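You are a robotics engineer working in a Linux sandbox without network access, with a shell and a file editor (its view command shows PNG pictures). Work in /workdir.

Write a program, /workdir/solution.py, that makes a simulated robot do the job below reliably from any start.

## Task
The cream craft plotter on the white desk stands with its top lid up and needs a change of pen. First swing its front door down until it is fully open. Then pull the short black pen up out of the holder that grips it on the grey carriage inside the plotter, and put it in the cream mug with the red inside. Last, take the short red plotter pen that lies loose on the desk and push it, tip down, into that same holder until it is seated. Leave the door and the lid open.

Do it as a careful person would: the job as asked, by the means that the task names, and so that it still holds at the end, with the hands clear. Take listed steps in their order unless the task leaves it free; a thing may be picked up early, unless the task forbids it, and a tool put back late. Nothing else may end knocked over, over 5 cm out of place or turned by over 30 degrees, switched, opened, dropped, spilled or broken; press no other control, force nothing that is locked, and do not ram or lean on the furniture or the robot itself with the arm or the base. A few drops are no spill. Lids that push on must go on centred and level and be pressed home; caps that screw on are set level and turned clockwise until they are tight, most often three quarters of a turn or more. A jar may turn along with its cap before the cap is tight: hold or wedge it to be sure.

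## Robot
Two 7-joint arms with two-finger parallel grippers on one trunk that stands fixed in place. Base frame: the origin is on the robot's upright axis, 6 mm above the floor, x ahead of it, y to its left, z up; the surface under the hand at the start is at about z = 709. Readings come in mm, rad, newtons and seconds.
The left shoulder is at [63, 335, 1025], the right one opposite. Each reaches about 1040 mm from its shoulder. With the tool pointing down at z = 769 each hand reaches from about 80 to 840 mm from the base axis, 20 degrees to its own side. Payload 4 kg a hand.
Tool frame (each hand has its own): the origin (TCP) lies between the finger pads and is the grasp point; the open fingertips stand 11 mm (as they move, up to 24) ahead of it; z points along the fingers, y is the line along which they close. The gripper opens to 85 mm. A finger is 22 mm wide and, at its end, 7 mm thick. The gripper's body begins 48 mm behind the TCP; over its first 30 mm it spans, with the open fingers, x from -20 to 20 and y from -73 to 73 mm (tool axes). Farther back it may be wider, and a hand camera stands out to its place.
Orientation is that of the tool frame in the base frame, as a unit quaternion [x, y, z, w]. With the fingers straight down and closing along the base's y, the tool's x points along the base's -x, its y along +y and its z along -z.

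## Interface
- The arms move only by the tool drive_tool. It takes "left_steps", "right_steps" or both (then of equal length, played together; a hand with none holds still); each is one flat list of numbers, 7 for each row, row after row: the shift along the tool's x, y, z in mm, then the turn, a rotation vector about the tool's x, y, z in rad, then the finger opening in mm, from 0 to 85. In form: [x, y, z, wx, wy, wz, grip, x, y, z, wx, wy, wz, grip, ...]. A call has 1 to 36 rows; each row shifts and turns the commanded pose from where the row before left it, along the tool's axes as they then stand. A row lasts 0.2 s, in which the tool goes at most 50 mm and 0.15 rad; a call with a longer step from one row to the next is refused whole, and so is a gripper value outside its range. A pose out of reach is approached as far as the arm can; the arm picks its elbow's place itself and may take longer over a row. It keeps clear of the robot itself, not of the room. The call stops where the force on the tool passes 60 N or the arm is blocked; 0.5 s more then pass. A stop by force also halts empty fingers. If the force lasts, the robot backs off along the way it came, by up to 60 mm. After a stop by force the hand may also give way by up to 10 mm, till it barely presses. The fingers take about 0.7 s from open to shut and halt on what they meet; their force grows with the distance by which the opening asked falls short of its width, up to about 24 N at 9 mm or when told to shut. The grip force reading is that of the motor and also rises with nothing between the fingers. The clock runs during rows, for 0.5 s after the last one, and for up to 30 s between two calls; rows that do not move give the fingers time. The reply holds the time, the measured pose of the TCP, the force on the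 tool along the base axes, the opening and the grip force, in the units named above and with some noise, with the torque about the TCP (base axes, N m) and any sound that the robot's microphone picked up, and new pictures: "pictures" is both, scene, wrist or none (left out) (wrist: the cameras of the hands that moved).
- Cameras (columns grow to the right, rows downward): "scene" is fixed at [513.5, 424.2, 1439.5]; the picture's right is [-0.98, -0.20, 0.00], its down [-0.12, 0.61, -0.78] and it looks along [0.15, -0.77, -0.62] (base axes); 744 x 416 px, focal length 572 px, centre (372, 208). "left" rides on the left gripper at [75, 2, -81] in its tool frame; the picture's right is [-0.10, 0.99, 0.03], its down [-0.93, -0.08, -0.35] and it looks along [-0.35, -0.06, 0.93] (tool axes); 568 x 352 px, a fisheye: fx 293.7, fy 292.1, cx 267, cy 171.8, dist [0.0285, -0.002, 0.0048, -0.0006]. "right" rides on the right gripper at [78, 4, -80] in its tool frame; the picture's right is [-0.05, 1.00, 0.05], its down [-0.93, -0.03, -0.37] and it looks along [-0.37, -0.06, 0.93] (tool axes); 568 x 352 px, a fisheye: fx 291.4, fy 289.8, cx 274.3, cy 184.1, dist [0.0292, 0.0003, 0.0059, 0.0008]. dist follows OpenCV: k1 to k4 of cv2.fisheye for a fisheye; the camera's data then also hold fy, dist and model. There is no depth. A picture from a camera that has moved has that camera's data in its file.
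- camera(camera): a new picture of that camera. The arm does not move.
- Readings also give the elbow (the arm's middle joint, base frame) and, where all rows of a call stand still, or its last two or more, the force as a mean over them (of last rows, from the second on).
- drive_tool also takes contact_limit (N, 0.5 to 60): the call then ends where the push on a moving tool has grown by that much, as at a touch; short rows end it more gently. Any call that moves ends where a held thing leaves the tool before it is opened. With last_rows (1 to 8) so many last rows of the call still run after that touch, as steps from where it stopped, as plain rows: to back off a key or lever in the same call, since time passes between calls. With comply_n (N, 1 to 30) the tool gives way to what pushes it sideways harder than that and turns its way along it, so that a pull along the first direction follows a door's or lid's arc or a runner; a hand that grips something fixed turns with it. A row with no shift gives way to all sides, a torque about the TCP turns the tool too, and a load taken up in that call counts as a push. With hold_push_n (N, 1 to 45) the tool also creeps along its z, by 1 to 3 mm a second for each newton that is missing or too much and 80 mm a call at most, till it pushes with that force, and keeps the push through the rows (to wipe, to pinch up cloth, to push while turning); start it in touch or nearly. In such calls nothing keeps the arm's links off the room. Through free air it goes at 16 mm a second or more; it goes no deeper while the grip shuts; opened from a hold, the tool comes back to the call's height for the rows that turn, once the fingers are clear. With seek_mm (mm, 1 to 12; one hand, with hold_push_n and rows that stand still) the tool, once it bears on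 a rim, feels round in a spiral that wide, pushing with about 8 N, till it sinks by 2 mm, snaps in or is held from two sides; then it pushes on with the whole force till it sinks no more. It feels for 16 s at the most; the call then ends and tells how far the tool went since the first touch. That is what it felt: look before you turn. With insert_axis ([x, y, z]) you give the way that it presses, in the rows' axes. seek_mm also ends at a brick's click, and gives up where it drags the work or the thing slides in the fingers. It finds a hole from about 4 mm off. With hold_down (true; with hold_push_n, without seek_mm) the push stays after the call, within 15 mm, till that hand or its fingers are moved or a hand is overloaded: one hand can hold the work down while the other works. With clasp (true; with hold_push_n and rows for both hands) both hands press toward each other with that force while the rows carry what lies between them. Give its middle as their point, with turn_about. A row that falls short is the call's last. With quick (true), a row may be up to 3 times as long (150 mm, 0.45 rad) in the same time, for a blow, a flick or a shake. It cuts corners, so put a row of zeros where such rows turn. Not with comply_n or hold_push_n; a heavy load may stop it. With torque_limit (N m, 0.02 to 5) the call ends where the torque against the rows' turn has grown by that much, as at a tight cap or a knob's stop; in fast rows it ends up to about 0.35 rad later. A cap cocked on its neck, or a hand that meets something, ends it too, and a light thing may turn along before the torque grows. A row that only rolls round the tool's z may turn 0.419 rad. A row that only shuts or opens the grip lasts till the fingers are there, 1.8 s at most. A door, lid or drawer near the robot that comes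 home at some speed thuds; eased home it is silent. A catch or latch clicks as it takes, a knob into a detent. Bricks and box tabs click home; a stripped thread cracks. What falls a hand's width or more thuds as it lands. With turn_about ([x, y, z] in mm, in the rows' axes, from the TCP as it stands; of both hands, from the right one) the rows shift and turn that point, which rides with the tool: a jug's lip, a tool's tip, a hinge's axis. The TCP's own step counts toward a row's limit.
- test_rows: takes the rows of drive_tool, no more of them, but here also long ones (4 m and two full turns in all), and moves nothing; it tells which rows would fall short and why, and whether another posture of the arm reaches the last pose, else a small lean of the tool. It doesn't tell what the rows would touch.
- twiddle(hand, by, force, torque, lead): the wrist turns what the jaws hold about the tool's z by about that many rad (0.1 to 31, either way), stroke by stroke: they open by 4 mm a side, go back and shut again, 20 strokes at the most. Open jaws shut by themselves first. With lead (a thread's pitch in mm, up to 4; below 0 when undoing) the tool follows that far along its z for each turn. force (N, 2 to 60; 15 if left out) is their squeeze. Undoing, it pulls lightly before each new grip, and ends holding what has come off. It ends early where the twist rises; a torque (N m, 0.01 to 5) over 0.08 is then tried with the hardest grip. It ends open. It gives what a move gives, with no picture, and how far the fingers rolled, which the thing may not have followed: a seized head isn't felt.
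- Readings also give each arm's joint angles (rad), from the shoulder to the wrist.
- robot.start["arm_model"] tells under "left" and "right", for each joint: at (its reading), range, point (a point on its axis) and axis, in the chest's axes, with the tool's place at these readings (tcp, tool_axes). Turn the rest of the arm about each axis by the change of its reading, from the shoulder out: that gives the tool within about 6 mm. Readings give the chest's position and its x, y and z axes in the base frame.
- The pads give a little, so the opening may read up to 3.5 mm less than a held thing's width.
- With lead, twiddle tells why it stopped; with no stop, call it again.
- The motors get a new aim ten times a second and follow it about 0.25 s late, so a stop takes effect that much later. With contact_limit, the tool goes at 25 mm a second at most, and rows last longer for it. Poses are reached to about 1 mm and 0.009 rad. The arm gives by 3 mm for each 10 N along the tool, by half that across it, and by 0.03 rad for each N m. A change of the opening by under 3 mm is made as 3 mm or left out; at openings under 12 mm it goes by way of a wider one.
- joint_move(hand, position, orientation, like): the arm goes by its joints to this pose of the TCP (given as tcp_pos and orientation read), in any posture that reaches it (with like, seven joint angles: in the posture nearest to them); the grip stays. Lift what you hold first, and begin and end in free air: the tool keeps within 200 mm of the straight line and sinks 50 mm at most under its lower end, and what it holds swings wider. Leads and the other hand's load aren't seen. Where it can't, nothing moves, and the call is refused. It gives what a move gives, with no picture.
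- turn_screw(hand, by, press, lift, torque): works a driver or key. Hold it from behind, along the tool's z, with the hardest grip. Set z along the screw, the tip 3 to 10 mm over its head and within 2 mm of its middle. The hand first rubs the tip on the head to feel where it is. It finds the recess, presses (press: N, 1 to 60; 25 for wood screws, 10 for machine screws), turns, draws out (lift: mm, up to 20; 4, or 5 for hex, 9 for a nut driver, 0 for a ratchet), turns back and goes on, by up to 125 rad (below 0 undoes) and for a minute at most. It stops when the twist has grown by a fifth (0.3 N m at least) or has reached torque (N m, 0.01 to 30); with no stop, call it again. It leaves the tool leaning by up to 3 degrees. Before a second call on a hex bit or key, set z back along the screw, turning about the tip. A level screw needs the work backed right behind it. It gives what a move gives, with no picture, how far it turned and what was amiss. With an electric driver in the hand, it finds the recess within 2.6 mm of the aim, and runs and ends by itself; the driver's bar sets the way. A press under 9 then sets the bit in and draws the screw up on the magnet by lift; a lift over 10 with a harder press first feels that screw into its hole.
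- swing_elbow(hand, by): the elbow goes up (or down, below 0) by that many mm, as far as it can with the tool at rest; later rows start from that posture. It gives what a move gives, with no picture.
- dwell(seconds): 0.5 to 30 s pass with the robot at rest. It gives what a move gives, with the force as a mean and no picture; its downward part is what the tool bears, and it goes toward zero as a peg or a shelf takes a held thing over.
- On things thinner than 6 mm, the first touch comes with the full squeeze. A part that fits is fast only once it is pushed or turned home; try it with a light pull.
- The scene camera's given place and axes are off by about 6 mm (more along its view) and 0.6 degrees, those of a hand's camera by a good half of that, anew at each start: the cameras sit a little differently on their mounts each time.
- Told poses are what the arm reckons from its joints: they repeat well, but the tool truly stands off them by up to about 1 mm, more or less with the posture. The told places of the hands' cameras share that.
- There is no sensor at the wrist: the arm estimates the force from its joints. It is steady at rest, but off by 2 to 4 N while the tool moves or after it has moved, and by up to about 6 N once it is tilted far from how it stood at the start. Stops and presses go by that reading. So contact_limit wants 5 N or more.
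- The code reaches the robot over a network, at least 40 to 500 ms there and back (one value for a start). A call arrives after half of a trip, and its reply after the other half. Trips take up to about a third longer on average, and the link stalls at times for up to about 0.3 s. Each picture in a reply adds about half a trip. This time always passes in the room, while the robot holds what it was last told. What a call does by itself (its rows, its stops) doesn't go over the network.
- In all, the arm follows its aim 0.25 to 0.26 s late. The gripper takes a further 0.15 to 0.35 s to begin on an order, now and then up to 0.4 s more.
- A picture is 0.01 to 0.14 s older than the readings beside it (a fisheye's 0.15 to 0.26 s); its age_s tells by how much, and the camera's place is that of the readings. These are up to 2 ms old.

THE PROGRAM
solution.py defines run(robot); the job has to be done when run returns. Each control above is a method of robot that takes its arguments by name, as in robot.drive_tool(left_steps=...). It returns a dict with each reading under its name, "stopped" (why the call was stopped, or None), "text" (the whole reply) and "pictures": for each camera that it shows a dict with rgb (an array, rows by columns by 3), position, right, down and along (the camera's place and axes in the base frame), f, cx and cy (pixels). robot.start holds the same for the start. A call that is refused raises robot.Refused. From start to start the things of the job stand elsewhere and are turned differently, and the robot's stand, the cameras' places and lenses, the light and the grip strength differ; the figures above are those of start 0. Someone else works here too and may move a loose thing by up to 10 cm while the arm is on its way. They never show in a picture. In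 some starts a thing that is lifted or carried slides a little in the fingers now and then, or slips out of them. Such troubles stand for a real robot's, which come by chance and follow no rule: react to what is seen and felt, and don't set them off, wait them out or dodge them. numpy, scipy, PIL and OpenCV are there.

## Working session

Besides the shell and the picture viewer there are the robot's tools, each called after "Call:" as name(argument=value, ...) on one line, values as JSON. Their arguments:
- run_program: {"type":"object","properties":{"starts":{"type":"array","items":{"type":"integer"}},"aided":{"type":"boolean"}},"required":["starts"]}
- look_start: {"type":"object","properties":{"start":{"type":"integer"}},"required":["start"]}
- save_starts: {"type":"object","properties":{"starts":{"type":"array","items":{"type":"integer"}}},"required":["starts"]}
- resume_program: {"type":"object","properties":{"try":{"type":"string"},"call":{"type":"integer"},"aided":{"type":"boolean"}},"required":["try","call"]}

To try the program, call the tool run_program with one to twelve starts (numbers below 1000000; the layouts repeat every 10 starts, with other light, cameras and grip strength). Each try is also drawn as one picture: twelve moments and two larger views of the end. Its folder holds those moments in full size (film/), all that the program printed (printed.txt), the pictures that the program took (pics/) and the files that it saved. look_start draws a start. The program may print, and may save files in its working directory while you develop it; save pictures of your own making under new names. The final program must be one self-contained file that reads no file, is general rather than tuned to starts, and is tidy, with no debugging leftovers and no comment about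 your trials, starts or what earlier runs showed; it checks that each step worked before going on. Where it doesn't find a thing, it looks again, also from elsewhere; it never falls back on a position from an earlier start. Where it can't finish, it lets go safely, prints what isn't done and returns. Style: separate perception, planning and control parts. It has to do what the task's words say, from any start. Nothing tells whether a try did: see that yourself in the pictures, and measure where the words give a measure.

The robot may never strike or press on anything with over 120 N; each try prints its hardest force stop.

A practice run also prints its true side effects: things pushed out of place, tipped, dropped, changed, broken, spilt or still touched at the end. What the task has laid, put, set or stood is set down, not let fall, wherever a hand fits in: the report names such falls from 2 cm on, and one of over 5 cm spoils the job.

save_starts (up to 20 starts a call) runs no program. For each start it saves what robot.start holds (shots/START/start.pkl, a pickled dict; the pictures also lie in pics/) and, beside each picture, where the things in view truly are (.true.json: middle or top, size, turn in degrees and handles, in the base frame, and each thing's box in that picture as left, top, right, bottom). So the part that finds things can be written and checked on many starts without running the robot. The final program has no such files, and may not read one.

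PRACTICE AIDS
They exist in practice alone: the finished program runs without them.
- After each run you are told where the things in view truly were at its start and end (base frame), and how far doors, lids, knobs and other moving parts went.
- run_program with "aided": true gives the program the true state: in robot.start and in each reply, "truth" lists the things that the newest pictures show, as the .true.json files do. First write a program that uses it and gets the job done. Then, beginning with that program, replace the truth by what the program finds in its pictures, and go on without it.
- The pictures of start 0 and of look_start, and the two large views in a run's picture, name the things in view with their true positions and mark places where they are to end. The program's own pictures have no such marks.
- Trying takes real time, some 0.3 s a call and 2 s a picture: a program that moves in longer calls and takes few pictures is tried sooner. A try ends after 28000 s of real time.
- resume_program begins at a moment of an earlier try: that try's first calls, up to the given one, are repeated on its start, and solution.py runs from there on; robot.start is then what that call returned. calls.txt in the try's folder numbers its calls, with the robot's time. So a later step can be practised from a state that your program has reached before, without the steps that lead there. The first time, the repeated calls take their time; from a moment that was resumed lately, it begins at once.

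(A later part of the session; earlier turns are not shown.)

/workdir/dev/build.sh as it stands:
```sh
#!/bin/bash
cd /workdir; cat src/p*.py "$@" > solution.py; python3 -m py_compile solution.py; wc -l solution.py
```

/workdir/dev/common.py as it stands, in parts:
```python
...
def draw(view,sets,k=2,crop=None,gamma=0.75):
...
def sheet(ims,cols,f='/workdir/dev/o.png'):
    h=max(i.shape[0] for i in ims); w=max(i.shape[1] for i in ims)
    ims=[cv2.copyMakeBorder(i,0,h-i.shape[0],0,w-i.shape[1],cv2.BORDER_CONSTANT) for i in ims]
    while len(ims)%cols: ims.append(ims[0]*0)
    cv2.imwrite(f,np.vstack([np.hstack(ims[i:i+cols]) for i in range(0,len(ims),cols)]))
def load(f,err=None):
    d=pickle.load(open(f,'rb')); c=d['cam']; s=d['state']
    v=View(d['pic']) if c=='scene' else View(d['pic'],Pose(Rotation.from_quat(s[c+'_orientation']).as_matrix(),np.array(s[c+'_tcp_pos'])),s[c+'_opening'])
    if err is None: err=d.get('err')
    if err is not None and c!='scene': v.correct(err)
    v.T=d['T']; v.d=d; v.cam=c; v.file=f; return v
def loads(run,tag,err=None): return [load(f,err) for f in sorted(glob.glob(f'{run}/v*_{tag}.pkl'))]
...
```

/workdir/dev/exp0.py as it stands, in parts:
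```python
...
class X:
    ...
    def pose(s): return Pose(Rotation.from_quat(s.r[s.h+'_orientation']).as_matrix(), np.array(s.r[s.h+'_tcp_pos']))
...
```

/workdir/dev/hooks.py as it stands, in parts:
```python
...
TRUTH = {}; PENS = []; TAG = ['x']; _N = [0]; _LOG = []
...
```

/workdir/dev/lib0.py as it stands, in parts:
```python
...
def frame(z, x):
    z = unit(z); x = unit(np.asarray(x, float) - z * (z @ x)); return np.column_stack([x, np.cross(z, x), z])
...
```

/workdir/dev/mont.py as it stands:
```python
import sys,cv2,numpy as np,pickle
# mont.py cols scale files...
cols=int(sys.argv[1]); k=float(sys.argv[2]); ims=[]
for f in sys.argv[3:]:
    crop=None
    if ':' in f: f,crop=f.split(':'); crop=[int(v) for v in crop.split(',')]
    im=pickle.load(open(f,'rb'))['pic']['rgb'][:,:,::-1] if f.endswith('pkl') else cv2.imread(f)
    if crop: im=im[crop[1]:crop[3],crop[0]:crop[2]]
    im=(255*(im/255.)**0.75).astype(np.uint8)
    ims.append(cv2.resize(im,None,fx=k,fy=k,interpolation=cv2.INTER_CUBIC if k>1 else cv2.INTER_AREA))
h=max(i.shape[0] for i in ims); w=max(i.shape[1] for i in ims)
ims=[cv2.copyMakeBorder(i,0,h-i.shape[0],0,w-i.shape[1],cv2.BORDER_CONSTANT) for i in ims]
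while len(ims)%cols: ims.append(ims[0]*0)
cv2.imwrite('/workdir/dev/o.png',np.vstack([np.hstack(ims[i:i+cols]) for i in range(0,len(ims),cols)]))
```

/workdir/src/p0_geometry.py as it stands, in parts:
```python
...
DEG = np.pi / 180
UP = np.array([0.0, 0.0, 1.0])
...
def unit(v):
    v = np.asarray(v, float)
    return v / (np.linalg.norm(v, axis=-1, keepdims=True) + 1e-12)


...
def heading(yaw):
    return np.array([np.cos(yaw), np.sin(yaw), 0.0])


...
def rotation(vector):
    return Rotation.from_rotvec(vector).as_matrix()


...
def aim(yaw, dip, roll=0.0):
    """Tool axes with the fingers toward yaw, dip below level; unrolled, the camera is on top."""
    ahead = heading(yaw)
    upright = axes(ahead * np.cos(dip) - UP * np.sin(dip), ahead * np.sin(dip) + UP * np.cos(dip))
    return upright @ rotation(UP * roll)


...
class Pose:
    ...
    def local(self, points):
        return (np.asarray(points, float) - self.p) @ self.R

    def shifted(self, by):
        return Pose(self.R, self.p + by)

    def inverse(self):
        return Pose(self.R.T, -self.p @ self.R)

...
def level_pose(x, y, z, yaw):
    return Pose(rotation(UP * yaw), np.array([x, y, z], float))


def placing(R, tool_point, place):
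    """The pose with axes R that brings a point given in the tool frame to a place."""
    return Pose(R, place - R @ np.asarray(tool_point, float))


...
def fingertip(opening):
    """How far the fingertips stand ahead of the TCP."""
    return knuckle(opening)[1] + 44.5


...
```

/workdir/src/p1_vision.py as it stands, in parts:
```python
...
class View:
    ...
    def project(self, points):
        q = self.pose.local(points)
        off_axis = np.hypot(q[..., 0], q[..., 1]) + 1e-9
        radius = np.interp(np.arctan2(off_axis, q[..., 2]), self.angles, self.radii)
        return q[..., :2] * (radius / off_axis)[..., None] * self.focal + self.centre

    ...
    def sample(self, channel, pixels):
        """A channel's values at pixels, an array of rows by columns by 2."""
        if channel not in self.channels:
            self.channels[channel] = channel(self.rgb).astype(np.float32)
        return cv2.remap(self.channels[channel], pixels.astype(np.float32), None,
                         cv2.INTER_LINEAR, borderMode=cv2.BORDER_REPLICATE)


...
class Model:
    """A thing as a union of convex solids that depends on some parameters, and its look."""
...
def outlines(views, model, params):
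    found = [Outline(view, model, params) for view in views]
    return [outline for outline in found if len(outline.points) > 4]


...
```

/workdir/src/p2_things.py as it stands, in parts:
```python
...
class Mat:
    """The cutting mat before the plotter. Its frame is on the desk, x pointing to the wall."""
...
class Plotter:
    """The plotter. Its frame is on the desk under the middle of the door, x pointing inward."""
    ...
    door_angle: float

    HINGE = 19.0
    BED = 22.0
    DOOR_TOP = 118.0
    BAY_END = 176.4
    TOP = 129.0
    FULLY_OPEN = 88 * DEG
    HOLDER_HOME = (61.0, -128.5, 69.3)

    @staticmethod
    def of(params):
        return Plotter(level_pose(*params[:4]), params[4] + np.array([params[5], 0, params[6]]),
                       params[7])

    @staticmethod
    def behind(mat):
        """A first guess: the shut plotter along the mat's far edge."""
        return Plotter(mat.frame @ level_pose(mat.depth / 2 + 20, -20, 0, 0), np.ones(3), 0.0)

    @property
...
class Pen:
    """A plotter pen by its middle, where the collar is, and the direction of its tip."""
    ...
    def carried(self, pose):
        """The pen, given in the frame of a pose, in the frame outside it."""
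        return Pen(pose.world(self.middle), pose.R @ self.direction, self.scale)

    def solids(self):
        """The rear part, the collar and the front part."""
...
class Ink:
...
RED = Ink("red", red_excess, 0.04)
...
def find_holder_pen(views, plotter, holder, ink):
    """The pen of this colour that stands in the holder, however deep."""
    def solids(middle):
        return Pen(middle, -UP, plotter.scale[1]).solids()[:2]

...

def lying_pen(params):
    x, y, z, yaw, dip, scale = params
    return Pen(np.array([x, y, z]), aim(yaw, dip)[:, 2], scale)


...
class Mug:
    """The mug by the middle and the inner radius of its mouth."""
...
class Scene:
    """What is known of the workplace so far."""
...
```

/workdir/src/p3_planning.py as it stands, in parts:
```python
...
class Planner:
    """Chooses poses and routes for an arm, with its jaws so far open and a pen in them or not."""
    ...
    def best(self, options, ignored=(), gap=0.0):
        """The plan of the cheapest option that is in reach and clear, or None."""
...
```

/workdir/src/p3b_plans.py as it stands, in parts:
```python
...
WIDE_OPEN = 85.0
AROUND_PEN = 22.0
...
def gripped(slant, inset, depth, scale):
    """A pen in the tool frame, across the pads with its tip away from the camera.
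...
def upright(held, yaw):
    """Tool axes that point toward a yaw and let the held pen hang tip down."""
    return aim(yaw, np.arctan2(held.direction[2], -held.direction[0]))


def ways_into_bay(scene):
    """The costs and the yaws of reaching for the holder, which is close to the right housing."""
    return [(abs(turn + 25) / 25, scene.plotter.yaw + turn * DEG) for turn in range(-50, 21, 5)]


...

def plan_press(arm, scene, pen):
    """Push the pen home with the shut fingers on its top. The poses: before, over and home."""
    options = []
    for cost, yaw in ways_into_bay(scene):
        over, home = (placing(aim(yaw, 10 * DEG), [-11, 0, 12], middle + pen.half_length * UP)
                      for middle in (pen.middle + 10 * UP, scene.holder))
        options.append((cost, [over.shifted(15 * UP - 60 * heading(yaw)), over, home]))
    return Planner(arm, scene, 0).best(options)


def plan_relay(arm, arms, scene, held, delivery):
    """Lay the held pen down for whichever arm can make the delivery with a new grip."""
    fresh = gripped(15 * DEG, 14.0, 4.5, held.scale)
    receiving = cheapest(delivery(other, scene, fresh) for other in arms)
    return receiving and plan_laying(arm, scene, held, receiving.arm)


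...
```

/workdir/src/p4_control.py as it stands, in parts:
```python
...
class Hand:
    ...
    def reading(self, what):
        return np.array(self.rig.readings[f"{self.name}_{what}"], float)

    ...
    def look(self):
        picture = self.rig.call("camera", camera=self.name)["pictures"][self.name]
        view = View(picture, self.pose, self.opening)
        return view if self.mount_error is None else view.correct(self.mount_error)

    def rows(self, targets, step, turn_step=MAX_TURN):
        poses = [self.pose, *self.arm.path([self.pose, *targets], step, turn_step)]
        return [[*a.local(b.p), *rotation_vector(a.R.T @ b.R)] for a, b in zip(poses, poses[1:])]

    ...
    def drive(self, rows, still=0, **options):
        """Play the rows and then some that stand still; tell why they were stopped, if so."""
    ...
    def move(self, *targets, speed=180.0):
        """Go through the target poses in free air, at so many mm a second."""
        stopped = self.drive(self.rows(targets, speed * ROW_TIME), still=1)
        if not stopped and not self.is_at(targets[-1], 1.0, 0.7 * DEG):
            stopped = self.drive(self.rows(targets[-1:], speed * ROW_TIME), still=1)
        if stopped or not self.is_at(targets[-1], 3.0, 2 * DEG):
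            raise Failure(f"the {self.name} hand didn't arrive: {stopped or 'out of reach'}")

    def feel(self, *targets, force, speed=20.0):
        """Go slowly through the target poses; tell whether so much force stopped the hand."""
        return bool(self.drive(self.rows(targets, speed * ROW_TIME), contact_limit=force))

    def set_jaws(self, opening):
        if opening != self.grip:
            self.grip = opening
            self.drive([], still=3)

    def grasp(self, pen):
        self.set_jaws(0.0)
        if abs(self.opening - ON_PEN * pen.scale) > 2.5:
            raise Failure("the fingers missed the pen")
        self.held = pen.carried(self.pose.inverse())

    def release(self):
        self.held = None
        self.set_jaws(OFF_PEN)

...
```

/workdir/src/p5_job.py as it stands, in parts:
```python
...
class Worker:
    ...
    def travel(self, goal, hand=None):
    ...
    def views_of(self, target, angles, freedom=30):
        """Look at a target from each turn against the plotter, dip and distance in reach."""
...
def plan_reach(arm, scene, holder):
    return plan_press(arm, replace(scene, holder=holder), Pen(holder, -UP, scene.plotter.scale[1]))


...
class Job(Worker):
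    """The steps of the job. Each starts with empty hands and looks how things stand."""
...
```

View /workdir/dev/o.png

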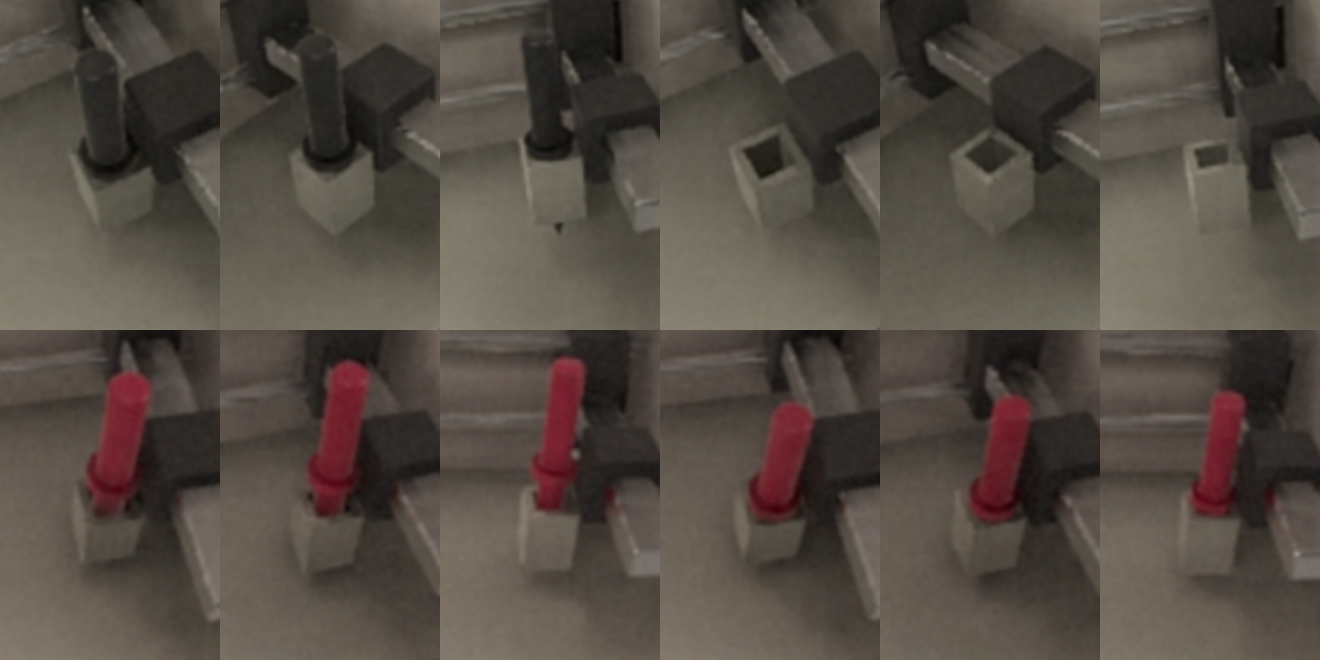

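```bash
cd /workdir && python3 - <<'E'
p='src/p2_things.py'; s=open(p).read()
s=s.replace('''def lying_pen(params):
''','''def collar_gap(view, pen):
    """How much of the standing red pen shows between its collar and the holder's rim."""
    depths = np.arange(-15, 35, 0.25)
    near_side = pen.middle + 6 * unit((view.pose.p - pen.middle) * [1, 1, 0])
    red = view.sample(red_excess, view.project(near_side - depths[None, :, None] * UP))[0]
    return depths[np.argmax((red < 0.3 * np.median(red[depths < 0])) & (depths > 0))]


def lying_pen(params):
''')
s=s.replace('''    HOLDER_HOME = (61.0, -128.5, 69.3)
''','''    HOLDER_HOME = (61.0, -128.5, 69.3)
    HOLDER_SIDE = 18.6
    HOLDER_HEIGHT = 29.2
    HOLDER_TRAVEL = 8.5
''')
open(p,'w').write(s)
p='src/p3b_plans.py'; s=open(p).read()
a=s.index('def plan_press'); b=s.index('def plan_relay')
s=s[:a]+'''def plan_push(arm, scene, pen):
    """Take the standing pen by its very top, to push it. The poses: before it and on it."""
    options = []
    for (cost, yaw), slant in itertools.product(ways_into_bay(scene), (35, 25, 10)):
        held = gripped(slant * DEG, 3.0, 8.0, pen.scale)
        on = placing(upright(held, yaw), held.middle, pen.middle)
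        lowest = on.shifted((scene.holder[2] - 6 - pen.middle[2]) * UP)
        options.append((cost + (35 - slant) / 25, [lowest, on.shifted(-50 * on.R[:, 2] + 15 * UP), on]))
    plan = Planner(arm, scene, AROUND_PEN).best(options)
    return plan and replace(plan, poses=plan.poses[1:])


def plan_pinch(arm, scene, pen):
    """Get one finger under the holder and the other over the pen. The poses: before and on."""
    scale, dip, options = scene.plotter.scale[1], 25 * DEG, []
    for (cost, yaw), side in itertools.product(ways_into_bay(scene), (-1, 1)):
        R, ahead = aim(yaw, dip, side * 90 * DEG), heading(yaw)
        corner = Plotter.HOLDER_SIDE / 2 * scale * abs(ahead @ scene.plotter.frame.R).sum()
        under = (scene.holder - Plotter.HOLDER_HEIGHT * scale * UP - corner * ahead
                 + (corner - 6) / np.cos(dip) * R[:, 2])
        width = abs((pen.middle + pen.half_length * UP + Pen.RADIUS * ahead - under) @ R[:, 1])
        on = placing(R, [0, side * width / 2, fingertip(width)], under)
        if width < WIDE_OPEN - 4:
            options.append((cost + (13 - corner) / 2, [on.shifted(-60 * R[:, 2]), on]))
    return Planner(arm, scene, WIDE_OPEN).best(options)


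'''+s[b:]
open(p,'w').write(s)
p='src/p5_job.py'; s=open(p).read()
s=s.replace('return plan_press(arm,','return plan_push(arm,')
open(p,'w').write(s)
E
cat > dev/resume.py <<'E'
def resumed(robot, run_dir, upto, hand, grip):
    import glob
    class Fake: pass
    f = Fake(); f.start = _pk.load(open(f'/workdir/runs/{run_dir}/start.pkl', 'rb'))
    job = Job(f); job.rig.robot = robot; job.rig.readings.update(robot.start); _N[0] = 1
    for n in sorted(glob.glob(f'/workdir/runs/{run_dir}/v*.pkl')):
        if int(n.split('/')[-1][1:4]) <= upto:
            d = _pk.load(open(n, 'rb'))
            for h in job.rig.hands:
                if h.name == d['cam']: h.mount_error = d['err']
    m, p, H, mug = d['scene']
    job.scene = Scene(Mat(level_pose(*m[:4]), *m[4:]), Plotter.of(p), H, mug and Mug(*mug))
    job.hand = [h for h in job.rig.hands if h.name == hand][0]; job.hand.grip = grip
    return job
def show(job, tag):
    h = job.hand; T = TRUTH; p = [q for q in PENS if q['tilt'] < 40][-1:]
    print(tag, job.scene.plotter.frame.local(h.pose.p), 'F', h.reading('contact_force'), 'M', 10*h.reading('ft_torque'), 'o', h.opening, 'hold', T['plotter pen holder']['now'], 'sl', T['plotter slider']['now'], 'car', T['plotter carriage']['now'], [(q['centre'][2], q['centre'][2]-T['pen holder']['top'][2], q['tilt']) for q in p])
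E
cat > dev/exp2.py <<'E'
def run(robot):
    job = resumed(robot, '012_start1', 141, 'right', 85.); h = job.hand; S = job.scene
    v = h.look(); pen = find_holder_pen([v], S.plotter, S.holder, RED); print('gap', collar_gap(v, pen), pen.middle - S.holder)
    before, on = plan_push(h.arm, S, pen).poses
    h.set_jaws(AROUND_PEN); job.travel(before); h.feel(on, force=8); h.grasp(pen); show(job, 'grasp')
    print(h.feel(on.shifted((S.holder[2] - 12 - pen.middle[2])*UP), force=8, speed=10)); show(job, 'down')
    pen = h.held.carried(h.pose).carried(level_pose(0, 0, 8, 0)); h.move(h.pose.shifted(8*UP), speed=20); show(job, 'up'); h.release(); show(job, 'rel')
    h.move(before, speed=60); h.set_jaws(85.); print(pen.middle - S.holder)
    plan = plan_pinch(h.arm, S, pen); before, on = plan.poses; print(plan.cost, on.R)
    job.travel(before); h.look(); print(h.feel(on, force=8)); show(job, 'on'); h.look()
    h.set_jaws(55.); show(job, 'pinch'); h.look()
    ax = np.cross(UP, unit(on.R[:, 2]*[1, 1, 0]))
    for a in (1, 2, 3, 0):
        h.drive(h.rows([Pose(rotation(ax*a*DEG) @ on.R, on.p)], 2, 0.01), still=2); show(job, f'rock{a}')
    h.set_jaws(85.); show(job, 'open'); h.move(before, speed=50); show(job, 'back')
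    for v in job.views_of(S.holder, [(-10, 10, 170), (-25, 0, 170)]):
        pen = find_holder_pen([v], S.plotter, S.holder, RED); print('gap', collar_gap(v, pen), pen.middle - S.holder)
E
dev/build.sh dev/hooks.py dev/resume.py dev/exp2.py
```

```text
1711 solution.py
```

Call:
resume_program(try="012_start1", call=140, aided=true)

```text
start 1: the program crashed; ended at 201 s after 1 calls; force stops 0; side effects: none; picture: runs/014_start1/film.png
truly, at the start (base frame, mm): plotter front door middle [802.0, 55.0, 750.0], turned to 0.0 degrees (shut 0.0, open 88.0); plotter pen middle [851.0, -74.0, 752.0], turned -94.0 degrees; heart mug middle [549.0, -197.0, 733.0], turned -5.0 degrees; plotter pen middle [416.0, -311.0, 692.0], turned -15.0 degrees; pen holder top [851.0, -74.0, 712.0], turned -94.0 degrees; grid craft mat middle [652.0, 85.0, 686.0], turned -94.0 degrees; tablet cover middle [678.0, 403.0, 695.0], turned to -0.0 degrees (shut 0.0, open 150.0); vinyl scraper card middle [883.0, 259.0, 789.0], turned -101.0 degrees; weeding pick middle [898.0, 239.0, 805.0], turned -109.0 degrees; plotter lid middle [929.0, 46.0, 870.0], turned to 92.0 degrees (shut 0.0, open 92.0); tablet middle [678.0, 403.0, 689.0], turned -99.0 degrees; lamp head middle [841.0, -257.0, 1162.0], turned to 0.0 degrees (shut -20.0, open 35.0); headphone cord middle [459.0, -342.0, 687.0]; plotter power key middle [815.0, -137.0, 811.0], slid to -0.0 (shut 0.0, open 2.0); store flyer middle [328.0, -339.0, 685.0], its own corners [[351.0, -263.0, 685.0], [251.0, -359.0, 685.0], [305.0, -416.0, 685.0], [405.0, -320.0, 685.0]], 100% lying open; birthday coupon middle [352.0, -368.0, 686.0], its own corners [[357.0, -307.0, 685.0], [295.0, -390.0, 686.0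], [346.0, -429.0, 685.0], [409.0, -346.0, 685.0]], 100% lying open
truly, at the end (base frame, mm): plotter front door middle [755.0, 59.0, 705.0], turned to 88.0 degrees (shut 0.0, open 88.0); heart mug middle [549.0, -197.0, 733.0], turned -5.0 degrees; plotter pen middle [852.0, -73.0, 757.0], turned 88.0 degrees; pen holder top [852.0, -73.0, 704.0], turned -94.0 degrees; plotter slider middle [850.0, -96.0, 754.0], slid to 0.4 (shut -32.0, open 32.0); plotter pen holder middle [852.0, -73.0, 730.0], slid to 8.3 (shut 0.0, open 8.0); plotter power key middle [815.0, -137.0, 811.0], slid to -0.0 (shut 0.0, open 2.0); plotter heart key middle [814.0, -158.0, 811.0], slid to -0.0 (shut 0.0, open 2.0); craft plotter middle [870.0, 40.0, 748.0], turned -94.0 degrees; plotter carriage middle [885.0, -100.0, 757.0], slid to 1.1 (shut 0.0, open 268.0); plotter star key middle [812.0, -179.0, 811.0], slid to -0.0 (shut 0.0, open 2.0); grid craft mat middle [652.0, 85.0, 686.0], turned -94.0 degrees; plotter lid middle [929.0, 46.0, 870.0], turned to 92.0 degrees (shut 0.0, open 92.0); stone coaster middle [730.0, -293.0, 690.0], turned -99.0 degrees; weeding pick middle [898.0, 239.0, 805.0], turned -110.0 degrees; tablet charger cord middle [871.0, -47.0, 483.0]
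truly, parts that move: plotter front door turns from 0 (shut) to 88 (open) degrees: 0 at the start, 0 to 88 on the way, 88 at the end; tablet cover turns from 0 (shut) to 150 (open) degrees: -0 at the start, -0 to -0 on the way, -0 at the end; plotter lid turns from 0 (shut) to 92 (open) degrees: 92 at the start, 92 to 92 on the way, 92 at the end; lamp head turns from -20 (shut) to 35 (open) degrees: 0 at the start, 0 to 0 on the way, 0 at the end; plotter power key slides from 0 (shut) to 2 (open) mm: -0 at the start, -0 to -0 on the way, -0 at the end; plotter slider slides from -32 (shut) to 32 (open) mm: -0.4 at the start, -0.4 to 0.4 on the way, 0.4 at the end; plotter pen holder slides from 0 (shut) to 8 (open) mm: -0 at the start, -0 to 8.3 on the way, 8.3 at the end; plotter carriage slides from 0 (shut) to 268 (open) mm: -0 at the start, -0 to 1.1 on the way, 1.1 at the end
Traceback (most recent call last):
  File "solution.py", line 1697, in run
    v = h.look(); pen = find_holder_pen([v], S.plotter, S.holder, RED); print('gap', collar_gap(v, pen), pen.middle - S.holder)
  File "solution.py", line 1195, in look
    picture = self.rig.call("camera", camera=self.name)["pictures"][self.name]
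              ~~~~~~~~~~~~~^^^^^^^^^^^^^^^^^^^^^^^^^^^^
  File "solution.py", line 1649, in _logged
    tag = TAG[0] if TAG[0] != 'x' else names[0].replace('_', '')
                                       ~~~~~^^^
IndexError: list index out of range
```

```bash
cd /workdir && sed -i "s/else names\[0\].replace/else (names + ['run'])[0].replace/" dev/hooks.py && dev/build.sh dev/hooks.py dev/resume.py dev/exp2.py
```

```text
1711 solution.py
```

Call:
resume_program(try="012_start1", call=140, aided=true)

```text
start 1: the program ran to its end; ended at 255 s after 35 calls; force stops 0; side effects: none; picture: runs/015_start1/film.png
truly, at the start (base frame, mm): plotter front door middle [802.0, 55.0, 750.0], turned to 0.0 degrees (shut 0.0, open 88.0); plotter pen middle [851.0, -74.0, 752.0], turned -94.0 degrees; heart mug middle [549.0, -197.0, 733.0], turned -5.0 degrees; plotter pen middle [416.0, -311.0, 692.0], turned -15.0 degrees; pen holder top [851.0, -74.0, 712.0], turned -94.0 degrees; grid craft mat middle [652.0, 85.0, 686.0], turned -94.0 degrees; tablet cover middle [678.0, 403.0, 695.0], turned to -0.0 degrees (shut 0.0, open 150.0); vinyl scraper card middle [883.0, 259.0, 789.0], turned -101.0 degrees; weeding pick middle [898.0, 239.0, 805.0], turned -109.0 degrees; plotter lid middle [929.0, 46.0, 870.0], turned to 92.0 degrees (shut 0.0, open 92.0); tablet middle [678.0, 403.0, 689.0], turned -99.0 degrees; lamp head middle [841.0, -257.0, 1162.0], turned to 0.0 degrees (shut -20.0, open 35.0); headphone cord middle [459.0, -342.0, 687.0]; plotter power key middle [815.0, -137.0, 811.0], slid to -0.0 (shut 0.0, open 2.0); store flyer middle [328.0, -339.0, 685.0], its own corners [[351.0, -263.0, 685.0], [251.0, -359.0, 685.0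], [305.0, -416.0, 685.0], [405.0, -320.0, 685.0]], 100% lying open; birthday coupon middle [352.0, -368.0, 686.0], its own corners [[357.0, -307.0, 685.0], [295.0, -390.0, 686.0], [346.0, -429.0, 685.0], [409.0, -346.0, 685.0]], 100% lying open
truly, at the end (base frame, mm): plotter front door middle [755.0, 59.0, 705.0], turned to 88.0 degrees (shut 0.0, open 88.0); heart mug middle [549.0, -197.0, 733.0], turned -5.0 degrees; plotter pen middle [851.0, -74.0, 752.0], turned 89.0 degrees; pen holder top [852.0, -74.0, 712.0], turned -94.0 degrees; plotter pen holder middle [852.0, -74.0, 738.0], slid to -0.0 (shut 0.0, open 8.0); plotter slider middle [850.0, -97.0, 754.0], slid to 0.3 (shut -32.0, open 32.0); craft plotter middle [870.0, 40.0, 748.0], turned -94.0 degrees; plotter power key middle [815.0, -137.0, 811.0], slid to -0.0 (shut 0.0, open 2.0); plotter carriage middle [885.0, -101.0, 757.0], slid to 0.0 (shut 0.0, open 268.0); plotter heart key middle [814.0, -158.0, 811.0], slid to -0.0 (shut 0.0, open 2.0); plotter star key middle [812.0, -179.0, 811.0], slid to -0.0 (shut 0.0, open 2.0); plotter lid middle [929.0, 46.0, 870.0], turned to 92.0 degrees (shut 0.0, open 92.0); grid craft mat middle [652.0, 85.0, 686.0], turned -94.0 degrees; stone coaster middle [730.0, -293.0, 690.0], turned -99.0 degrees; tablet charger cord middle [871.0, -47.0, 483.0]; sticker book middle [855.0, -346.0, 776.0], turned -94.0 degrees
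truly, parts that move: plotter front door turns from 0 (shut) to 88 (open) degrees: 0 at the start, 0 to 88 on the way, 88 at the end; tablet cover turns from 0 (shut) to 150 (open) degrees: -0 at the start, -0 to -0 on the way, -0 at the end; plotter lid turns from 0 (shut) to 92 (open) degrees: 92 at the start, 92 to 92 on the way, 92 at the end; lamp head turns from -20 (shut) to 35 (open) degrees: 0 at the start, 0 to 0 on the way, 0 at the end; plotter power key slides from 0 (shut) to 2 (open) mm: -0 at the start, -0 to -0 on the way, -0 at the end; plotter slider slides from -32 (shut) to 32 (open) mm: 0.4 at the start, -0.8 to 1.5 on the way, 0.3 at the end; plotter pen holder slides from 0 (shut) to 8 (open) mm: 8.3 at the start, -0 to 8.3 on the way, -0 at the end; plotter heart key slides from 0 (shut) to 2 (open) mm: -0 at the start, -0 to -0 on the way, -0 at the end
gap 13.75 [ 0.9 -0.   2.6]
grasp [  46.4 -121.1  115.6] F [-1.3  1.7 -1. ] M [-3.6 -3.1 -0.3] o 10.4 hold 8.3 sl 0.4 car 1.0 [(757.0, 53.0, 1)]
False
down [  46.4 -120.9  105.9] F [-1.1  1.1  3.2] M [-3.5 -2.5 -0.1] o 10.4 hold 8.3 sl 0.4 car 1.1 [(747.0, 43.0, 1)]
up [  46.2 -120.8  113.7] F [-1.1  1.6 -1.6] M [-3.3 -3.   0.5] o 10.4 hold 0.4 sl 0.4 car 0.9 [(755.0, 43.0, 1)]
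rel [  46.  -121.4  114.2] F [-0.8  0.9 -1.5] M [-3.9 -3.8  0.3] o 17.3 hold -0.0 sl 0.4 car 0.3 [(755.0, 43.0, 1)]
[1.1 0.1 0.9]
0.9788326469751796 [[ 0.5  0.4  0.8]
 [ 0.9 -0.2 -0.4]
 [ 0.   0.9 -0.4]]
False
on [  53.6 -122.9   74.5] F [-0.3  0.4 -2.7] M [-4.5 -3.3  1.2] o 85.1 hold -0.0 sl 0.4 car 0.3 [(755.0, 43.0, 1)]
pinch [  53.4 -122.2   74.6] F [ 0.4  2.8 -2.9] M [-4.9 -2.9  1. ] o 66.4 hold 0.7 sl 1.5 car -0.0 [(752.0, 40.0, 2)]
rock1 [  52.8 -122.5   75. ] F [ 0.  4. -4.] M [-6.2 -4.2  0.8] o 66.4 hold -0.0 sl 0.3 car -0.0 [(752.0, 40.0, 0)]
rock2 [  53.6 -122.5   75.1] F [-0.8  3.8 -3.8] M [-6.8 -7.2  1.5] o 66.4 hold -0.0 sl 0.9 car -0.0 [(752.0, 40.0, 0)]
rock3 [  52.4 -123.    75.1] F [-0.6  3.9 -4.6] M [-6.5 -7.1  2.5] o 65.9 hold -0.0 sl -0.8 car -0.0 [(752.0, 40.0, 1)]
rock0 [  52.3 -122.6   75.2] F [-1.1  3.6 -2.9] M [-2.9 -1.9  3.3] o 65.9 hold -0.0 sl 0.4 car -0.0 [(752.0, 40.0, 2)]
open [  52.4 -122.5   75.1] F [-0.9 -0.3 -1.5] M [-3.8 -2.   2. ] o 85.1 hold -0.0 sl 0.3 car 0.0 [(752.0, 40.0, 2)]
back [   3.7 -100.3  100.5] F [-1.9 -0.1 -0.6] M [-3.  -2.6  1.9] o 85.1 hold -0.0 sl 0.3 car 0.0 [(752.0, 40.0, 2)]
gap 3.5 [ 1.9 -1.3 -1.3]
gap 4.0 [ 2.5 -1.5 -2.7]
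```

```bash
cd /workdir
cat > dev/t.py <<'E'
exec(open('/workdir/dev/common.py').read())
V=loads('runs/015_start1','*')[-2:]+loads('runs/012_start1','inspectholder')[2:3]
ims=[]
for v in V:
    c=np.array([p for p in v.d['pens'] if p['tilt']<30][0]['centre']); pen=Pen(c,-UP,.974)
    ims.append(draw(v,[o.points for o in outlines([v],Model(lambda _:pen.solids()[:2],red_excess,.04,spacing=4),None)],3,(c,100,150)))
V=loads('runs/012_start1','pickup')[1:]+loads('runs/012_start1','seatredpen')+loads('runs/012_start1','pullout')[1:]
for v in V:
    h=v.d['held']; pts=[Pen(*h).carried(v.tool).middle+np.array([-40,0,40.])[:,None]*Pen(*h).carried(v.tool).direction] if h else []
    ims.append(draw(v,pts,1.8,(200,102,366,352)))
    print(v.cam,(v.tool.inverse()@v.pose).p, h and (h[0], [v.tool.local(p['centre']) for p in v.d['pens'] if np.linalg.norm(v.tool.local(p['centre']))<80]))
sheet(ims,5)
E
python3 dev/t.py; grep -n -B3 -A1 "find_mug\|find_lying\|plan_taking" runs/012_start2/log.txt | cut -c1-150 | grep -v " pic " | sed -n '1,60p'
```

```text
right [ 82.4   -2.2  -85.83] None
right [ 82.22  -1.76 -85.52] (array([-24.81,   0.62,  19.37]), [array([-24.23,  -0.74,  19.14])])
right [ 82.77  -2.07 -85.36] (array([-24.81,   0.62,  19.37]), [array([-23.5 ,  -0.96,  19.39])])
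right [ 82.31  -1.87 -85.6 ] (array([-24.81,   0.62,  19.37]), [array([-24.39,  -0.19,  19.13])])
right [ 82.34  -1.55 -85.75] (array([-24.81,   0.62,  19.37]), [array([-24.  ,  -0.76,  19.06])])
right [ 82.04  -1.73 -85.84] (array([-24.81,   0.62,  19.37]), [array([-23.8 ,  -1.14,  19.65])])
left [ 72.99   6.62 -80.59] (array([-25.31,  -1.62,  34.81]), [array([-24.09,  -0.06,  35.24])])
24-#27 t=36 l move<travel<locate_mug p=[-252.6 -230.8  225.1] F=[ 0 -1  3] o=85.1 ez=1245 q=0.4 1.0 -0.7 0.9 1.2 0.9 -1.0
26:    find_mug Mug(mouth=array([ 827.8, -105.6,  836.9]), radius=np.float64(40.752638418961325)) [1.0, 0.36, 0.38, 1.0] 0.3s
27-#29 t=38 l set_jaws<pry_door<open_door p=[-252.4 -230.8  225.6] F=[0 0 4] o=60.5 ez=1246 q=0.4 1.0 -0.7 0.9 1.2 0.9 -1.0
--
50-    find_holder [956.  219.9 799.9] [0.72] 0.4s
51-    find_holder_pen [956.3 220.  798.4] dir [  -0.   -0. -100.] s 1.028 [0.77] 0.1s
52-    find_holder_pen None [0.01] 0.1s
53:    plan_taking cost 5.0 arm y 333 [] 0.4s
54-#57 t=86 l set_jaws<pull_out<stow_black_pen p=[ -42.6 -119.    99.1] F=[ 1 -2  4] o=22.3 ez=1077 q=0.3 1.5 -0.5 1.0 2.2 1.4 -2.2
--
63-#68 t=104 l move<travel<stow_black_pen p=[-245.2 -299.7  221.6] F=[ 0 -2  1] o=10.8 ez=1158 q=0.3 1.3 -1.1 0.5 1.2 1.0 -0.3
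64-#69 t=106 l move<travel<stow_black_pen p=[-245.9 -300.1  219.8] F=[ 0 -2  1] o=10.8 ez=1158 q=0.3 1.3 -1.1 0.5 1.2 1.0 -0.3
66:    find_mug None [] 0.0s
67-#71 t=109 l raise_elbow<travel<lay_down p=[-246.  -300.3  219.5] F=[ 0 -2  2] o=10.8 ez=1183 q=0.4 1.2 -0.8 0.5 0.9 0.9 -0.3
--
96-#105 t=162 r move<travel<locate_pen p=[-404.  -344.5  170.5] F=[-1  0  1] o=85.1 ez=1349 q=0.2 0.7 0.1 1.6 -0.4 0.3 0.3
97-#106 t=163 r move<travel<locate_pen p=[-402.9 -345.5  173.3] F=[-2  1  0] o=85.1 ez=1349 q=0.2 0.7 0.1 1.6 -0.4 0.3 0.3
99:    find_lying_pen [ 760.4 -484.5  736.6] dir [-91.1 -40.4   7.9] s 1.041 [0.0, 0.82, 0.7, 0.76, 0.66, 0.8] 0.6s
100:    plan_taking None [] 0.0s
101-#109 t=169 r move<travel<use p=[-841.  -214.2  401.8] F=[ 1  0 -1] o=85.1 ez=1444 q=0.1 -0.1 0.4 1.7 0.0 1.5 0.3
--
115-#125 t=192 r move<travel<locate_pen p=[-593.5 -488.8  180.8] F=[-1  1  0] o=85.1 ez=1369 q=-0.1 0.6 0.2 1.7 -0.5 0.3 0.5
116-#126 t=193 r move<travel<locate_pen p=[-592.6 -489.8  182.3] F=[-2  1  0] o=85.1 ez=1368 q=-0.1 0.6 0.2 1.7 -0.5 0.3 0.5
118:    find_lying_pen [ 611.7 -318.6  736.6] dir [78.8 61.1  7.8] s 1.033 [0.0, 0.0, 0.64, 0.78, 0.62, 0.67] 0.7s
119:    plan_taking cost 8.1 arm y -335 [] 0.7s
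120-#129 t=200 r move<travel<pick_up p=[-590.7 -308.3  149.8] F=[0 0 2] o=85.1 ez=1385 q=-0.1 0.5 0.3 2.0 -1.3 0.7 -1.1
121-#130 t=201 r move<travel<pick_up p=[-591.4 -308.7  151.3] F=[0 1 1] o=85.1 ez=1384 q=-0.1 0.5 0.3 2.0 -1.2 0.7 -1.1
123:    find_lying_pen None [] 0.0s
124:    find_lying_pen None [] 0.0s
125-#132 t=203 r move<recover<attempt p=[-591.4 -308.8  170.3] F=[-2  1  1] o=85.1 ez=1392 q=-0.1 0.5 0.3 2.0 -1.2 0.7 -1.2
--
138-#147 t=227 l move<travel<locate_pen p=[-557.9 -239.3  182.3] F=[ 0 -2  0] o=85.1 ez=1239 q=0.5 1.1 -0.9 1.1 1.2 0.8 -0.7
139-#148 t=228 l move<travel<locate_pen p=[-557.3 -240.2  182.5] F=[ 0 -3  1] o=85.1 ez=1238 q=0.5 1.1 -0.9 1.1 1.2 0.8 -0.7
141:    find_lying_pen [ 757.7 -488.7  736.6] dir [85.3 51.5  7.9] s 1.044 [0.86, 0.81, 0.6, 0.54, 0.5, 0.54] 0.7s
142:    plan_taking None [] 0.1s
143-#150 t=231 l raise_elbow<travel<inspect_holder p=[-557.3 -240.3  183. ] F=[-1 -2  1] o=85.1 ez=1279 q=0.6 0.9 -0.5 1.1 0.7 0.6 -0.5
--
158-#166 t=260 l move<travel<use p=[-272.7  443.4  402.1] F=[-1 -3  1] o=85.1 ez=1445 q=-0.4 -0.1 0.0 1.7 0.0 1.6 0.4
159-#168 t=264 r move<travel<locate_pen p=[-597.8 -490.7  182.1] F=[-1  1  0] o=85.1 ez=1370 q=-0.1 0.6 0.2 1.7 -0.4 0.3 0.4
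161:    find_lying_pen [ 606.4 -326.4  736.6] dir [78.5 61.5  7.8] s 1.026 [0.77, 0.0, 0.76, 0.72, 0.64, 0.69] 0.9s
162:    plan_taking cost 8.2 arm y -335 [] 0.8s
163-#171 t=271 r move<travel<pick_up p=[-600.3 -311.5  151.8] F=[0 0 2] o=85.1 ez=1387 q=-0.2 0.5 0.2 2.0 -1.2 0.7 -1.1
165:    find_lying_pen None [] 0.0s
166:    find_lying_pen None [] 0.0s
167-#173 t=272 r move<recover<attempt p=[-599.6 -311.8  170.2] F=[-1  2  0] o=85.1 ez=1394 q=-0.1 0.5 0.3 2.0 -1.1 0.7 -1.2
--
182-#190 t=302 l move<travel<locate_pen p=[-566.6 -241.9  180.3] F=[-1 -2  2] o=85.1 ez=1272 q=0.6 1.0 -0.6 1.1 -2.3 -0.6 2.6
183-#191 t=304 l move<travel<locate_pen p=[-565.5 -243.1  181.4] F=[-1 -2 -1] o=85.1 ez=1272 q=0.6 1.0 -0.6 1.1 -2.3 -0.6 2.6
185:    find_lying_pen [ 757.3 -488.9  736.6] dir [85.  52.   7.9] s 1.040 [0.84, 0.77, 0.71, 0.58] 0.4s
186:    plan_taking None [] 0.1s
187-#194 t=310 l move<travel p=[-272.3  442.7  405.2] F=[ 0 -2  1] o=85.1 ez=1361 q=-1.5 0.7 -2.1 1.6 -2.5 -1.8 2.6
```

View /workdir/dev/o.png

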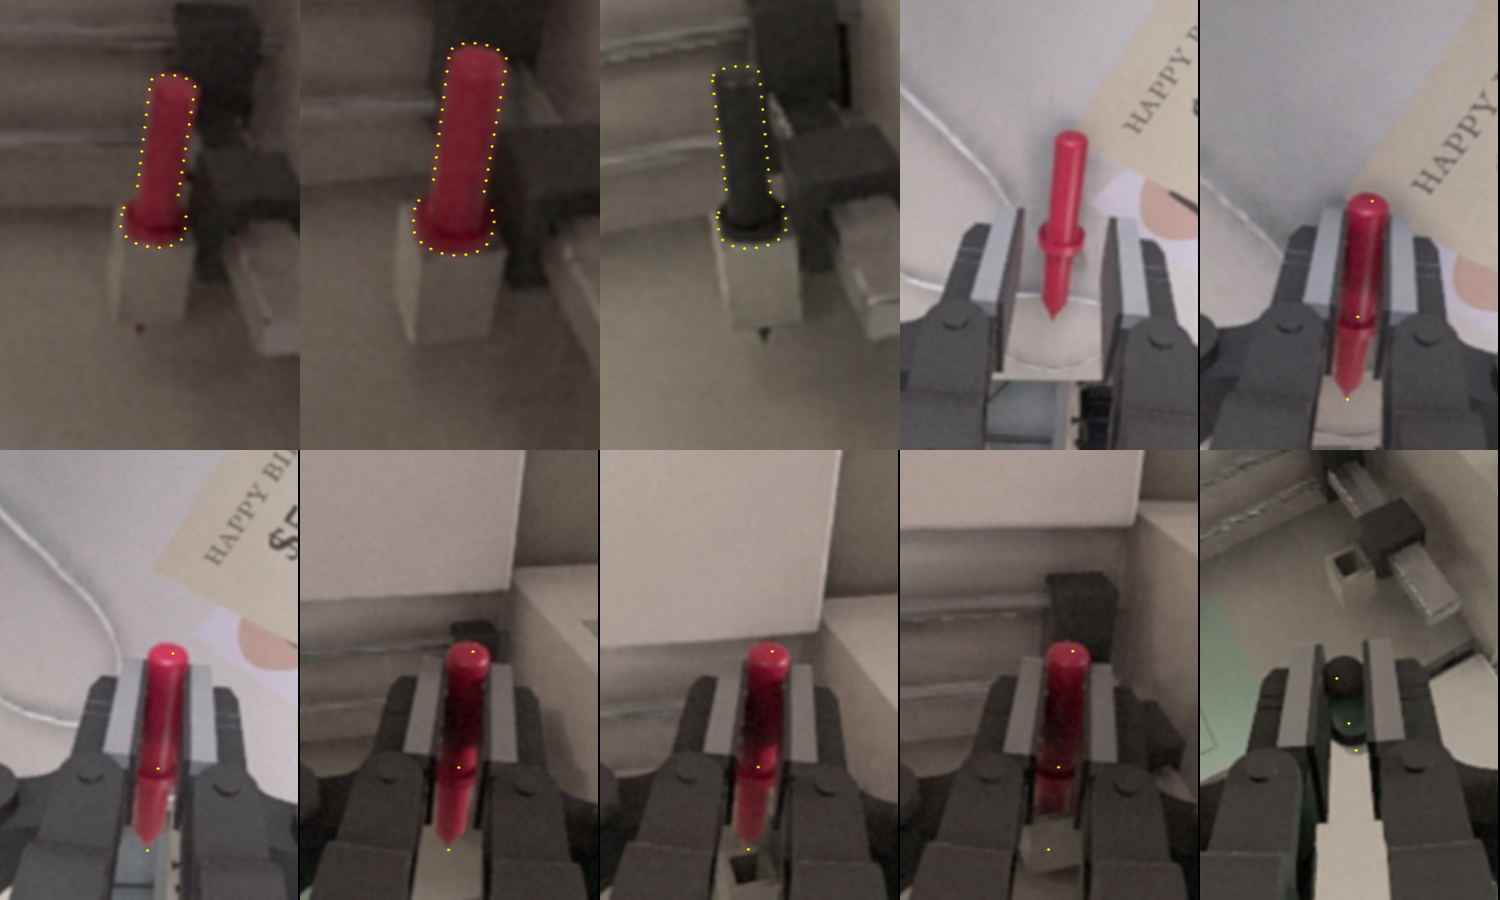

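```bash
cd /workdir
python3 dev/mont.py 3 0.85 runs/012_start1/v*_stowblackpen.pkl runs/012_start2/v*_stowblackpen.pkl
```

```text
(no output)
```

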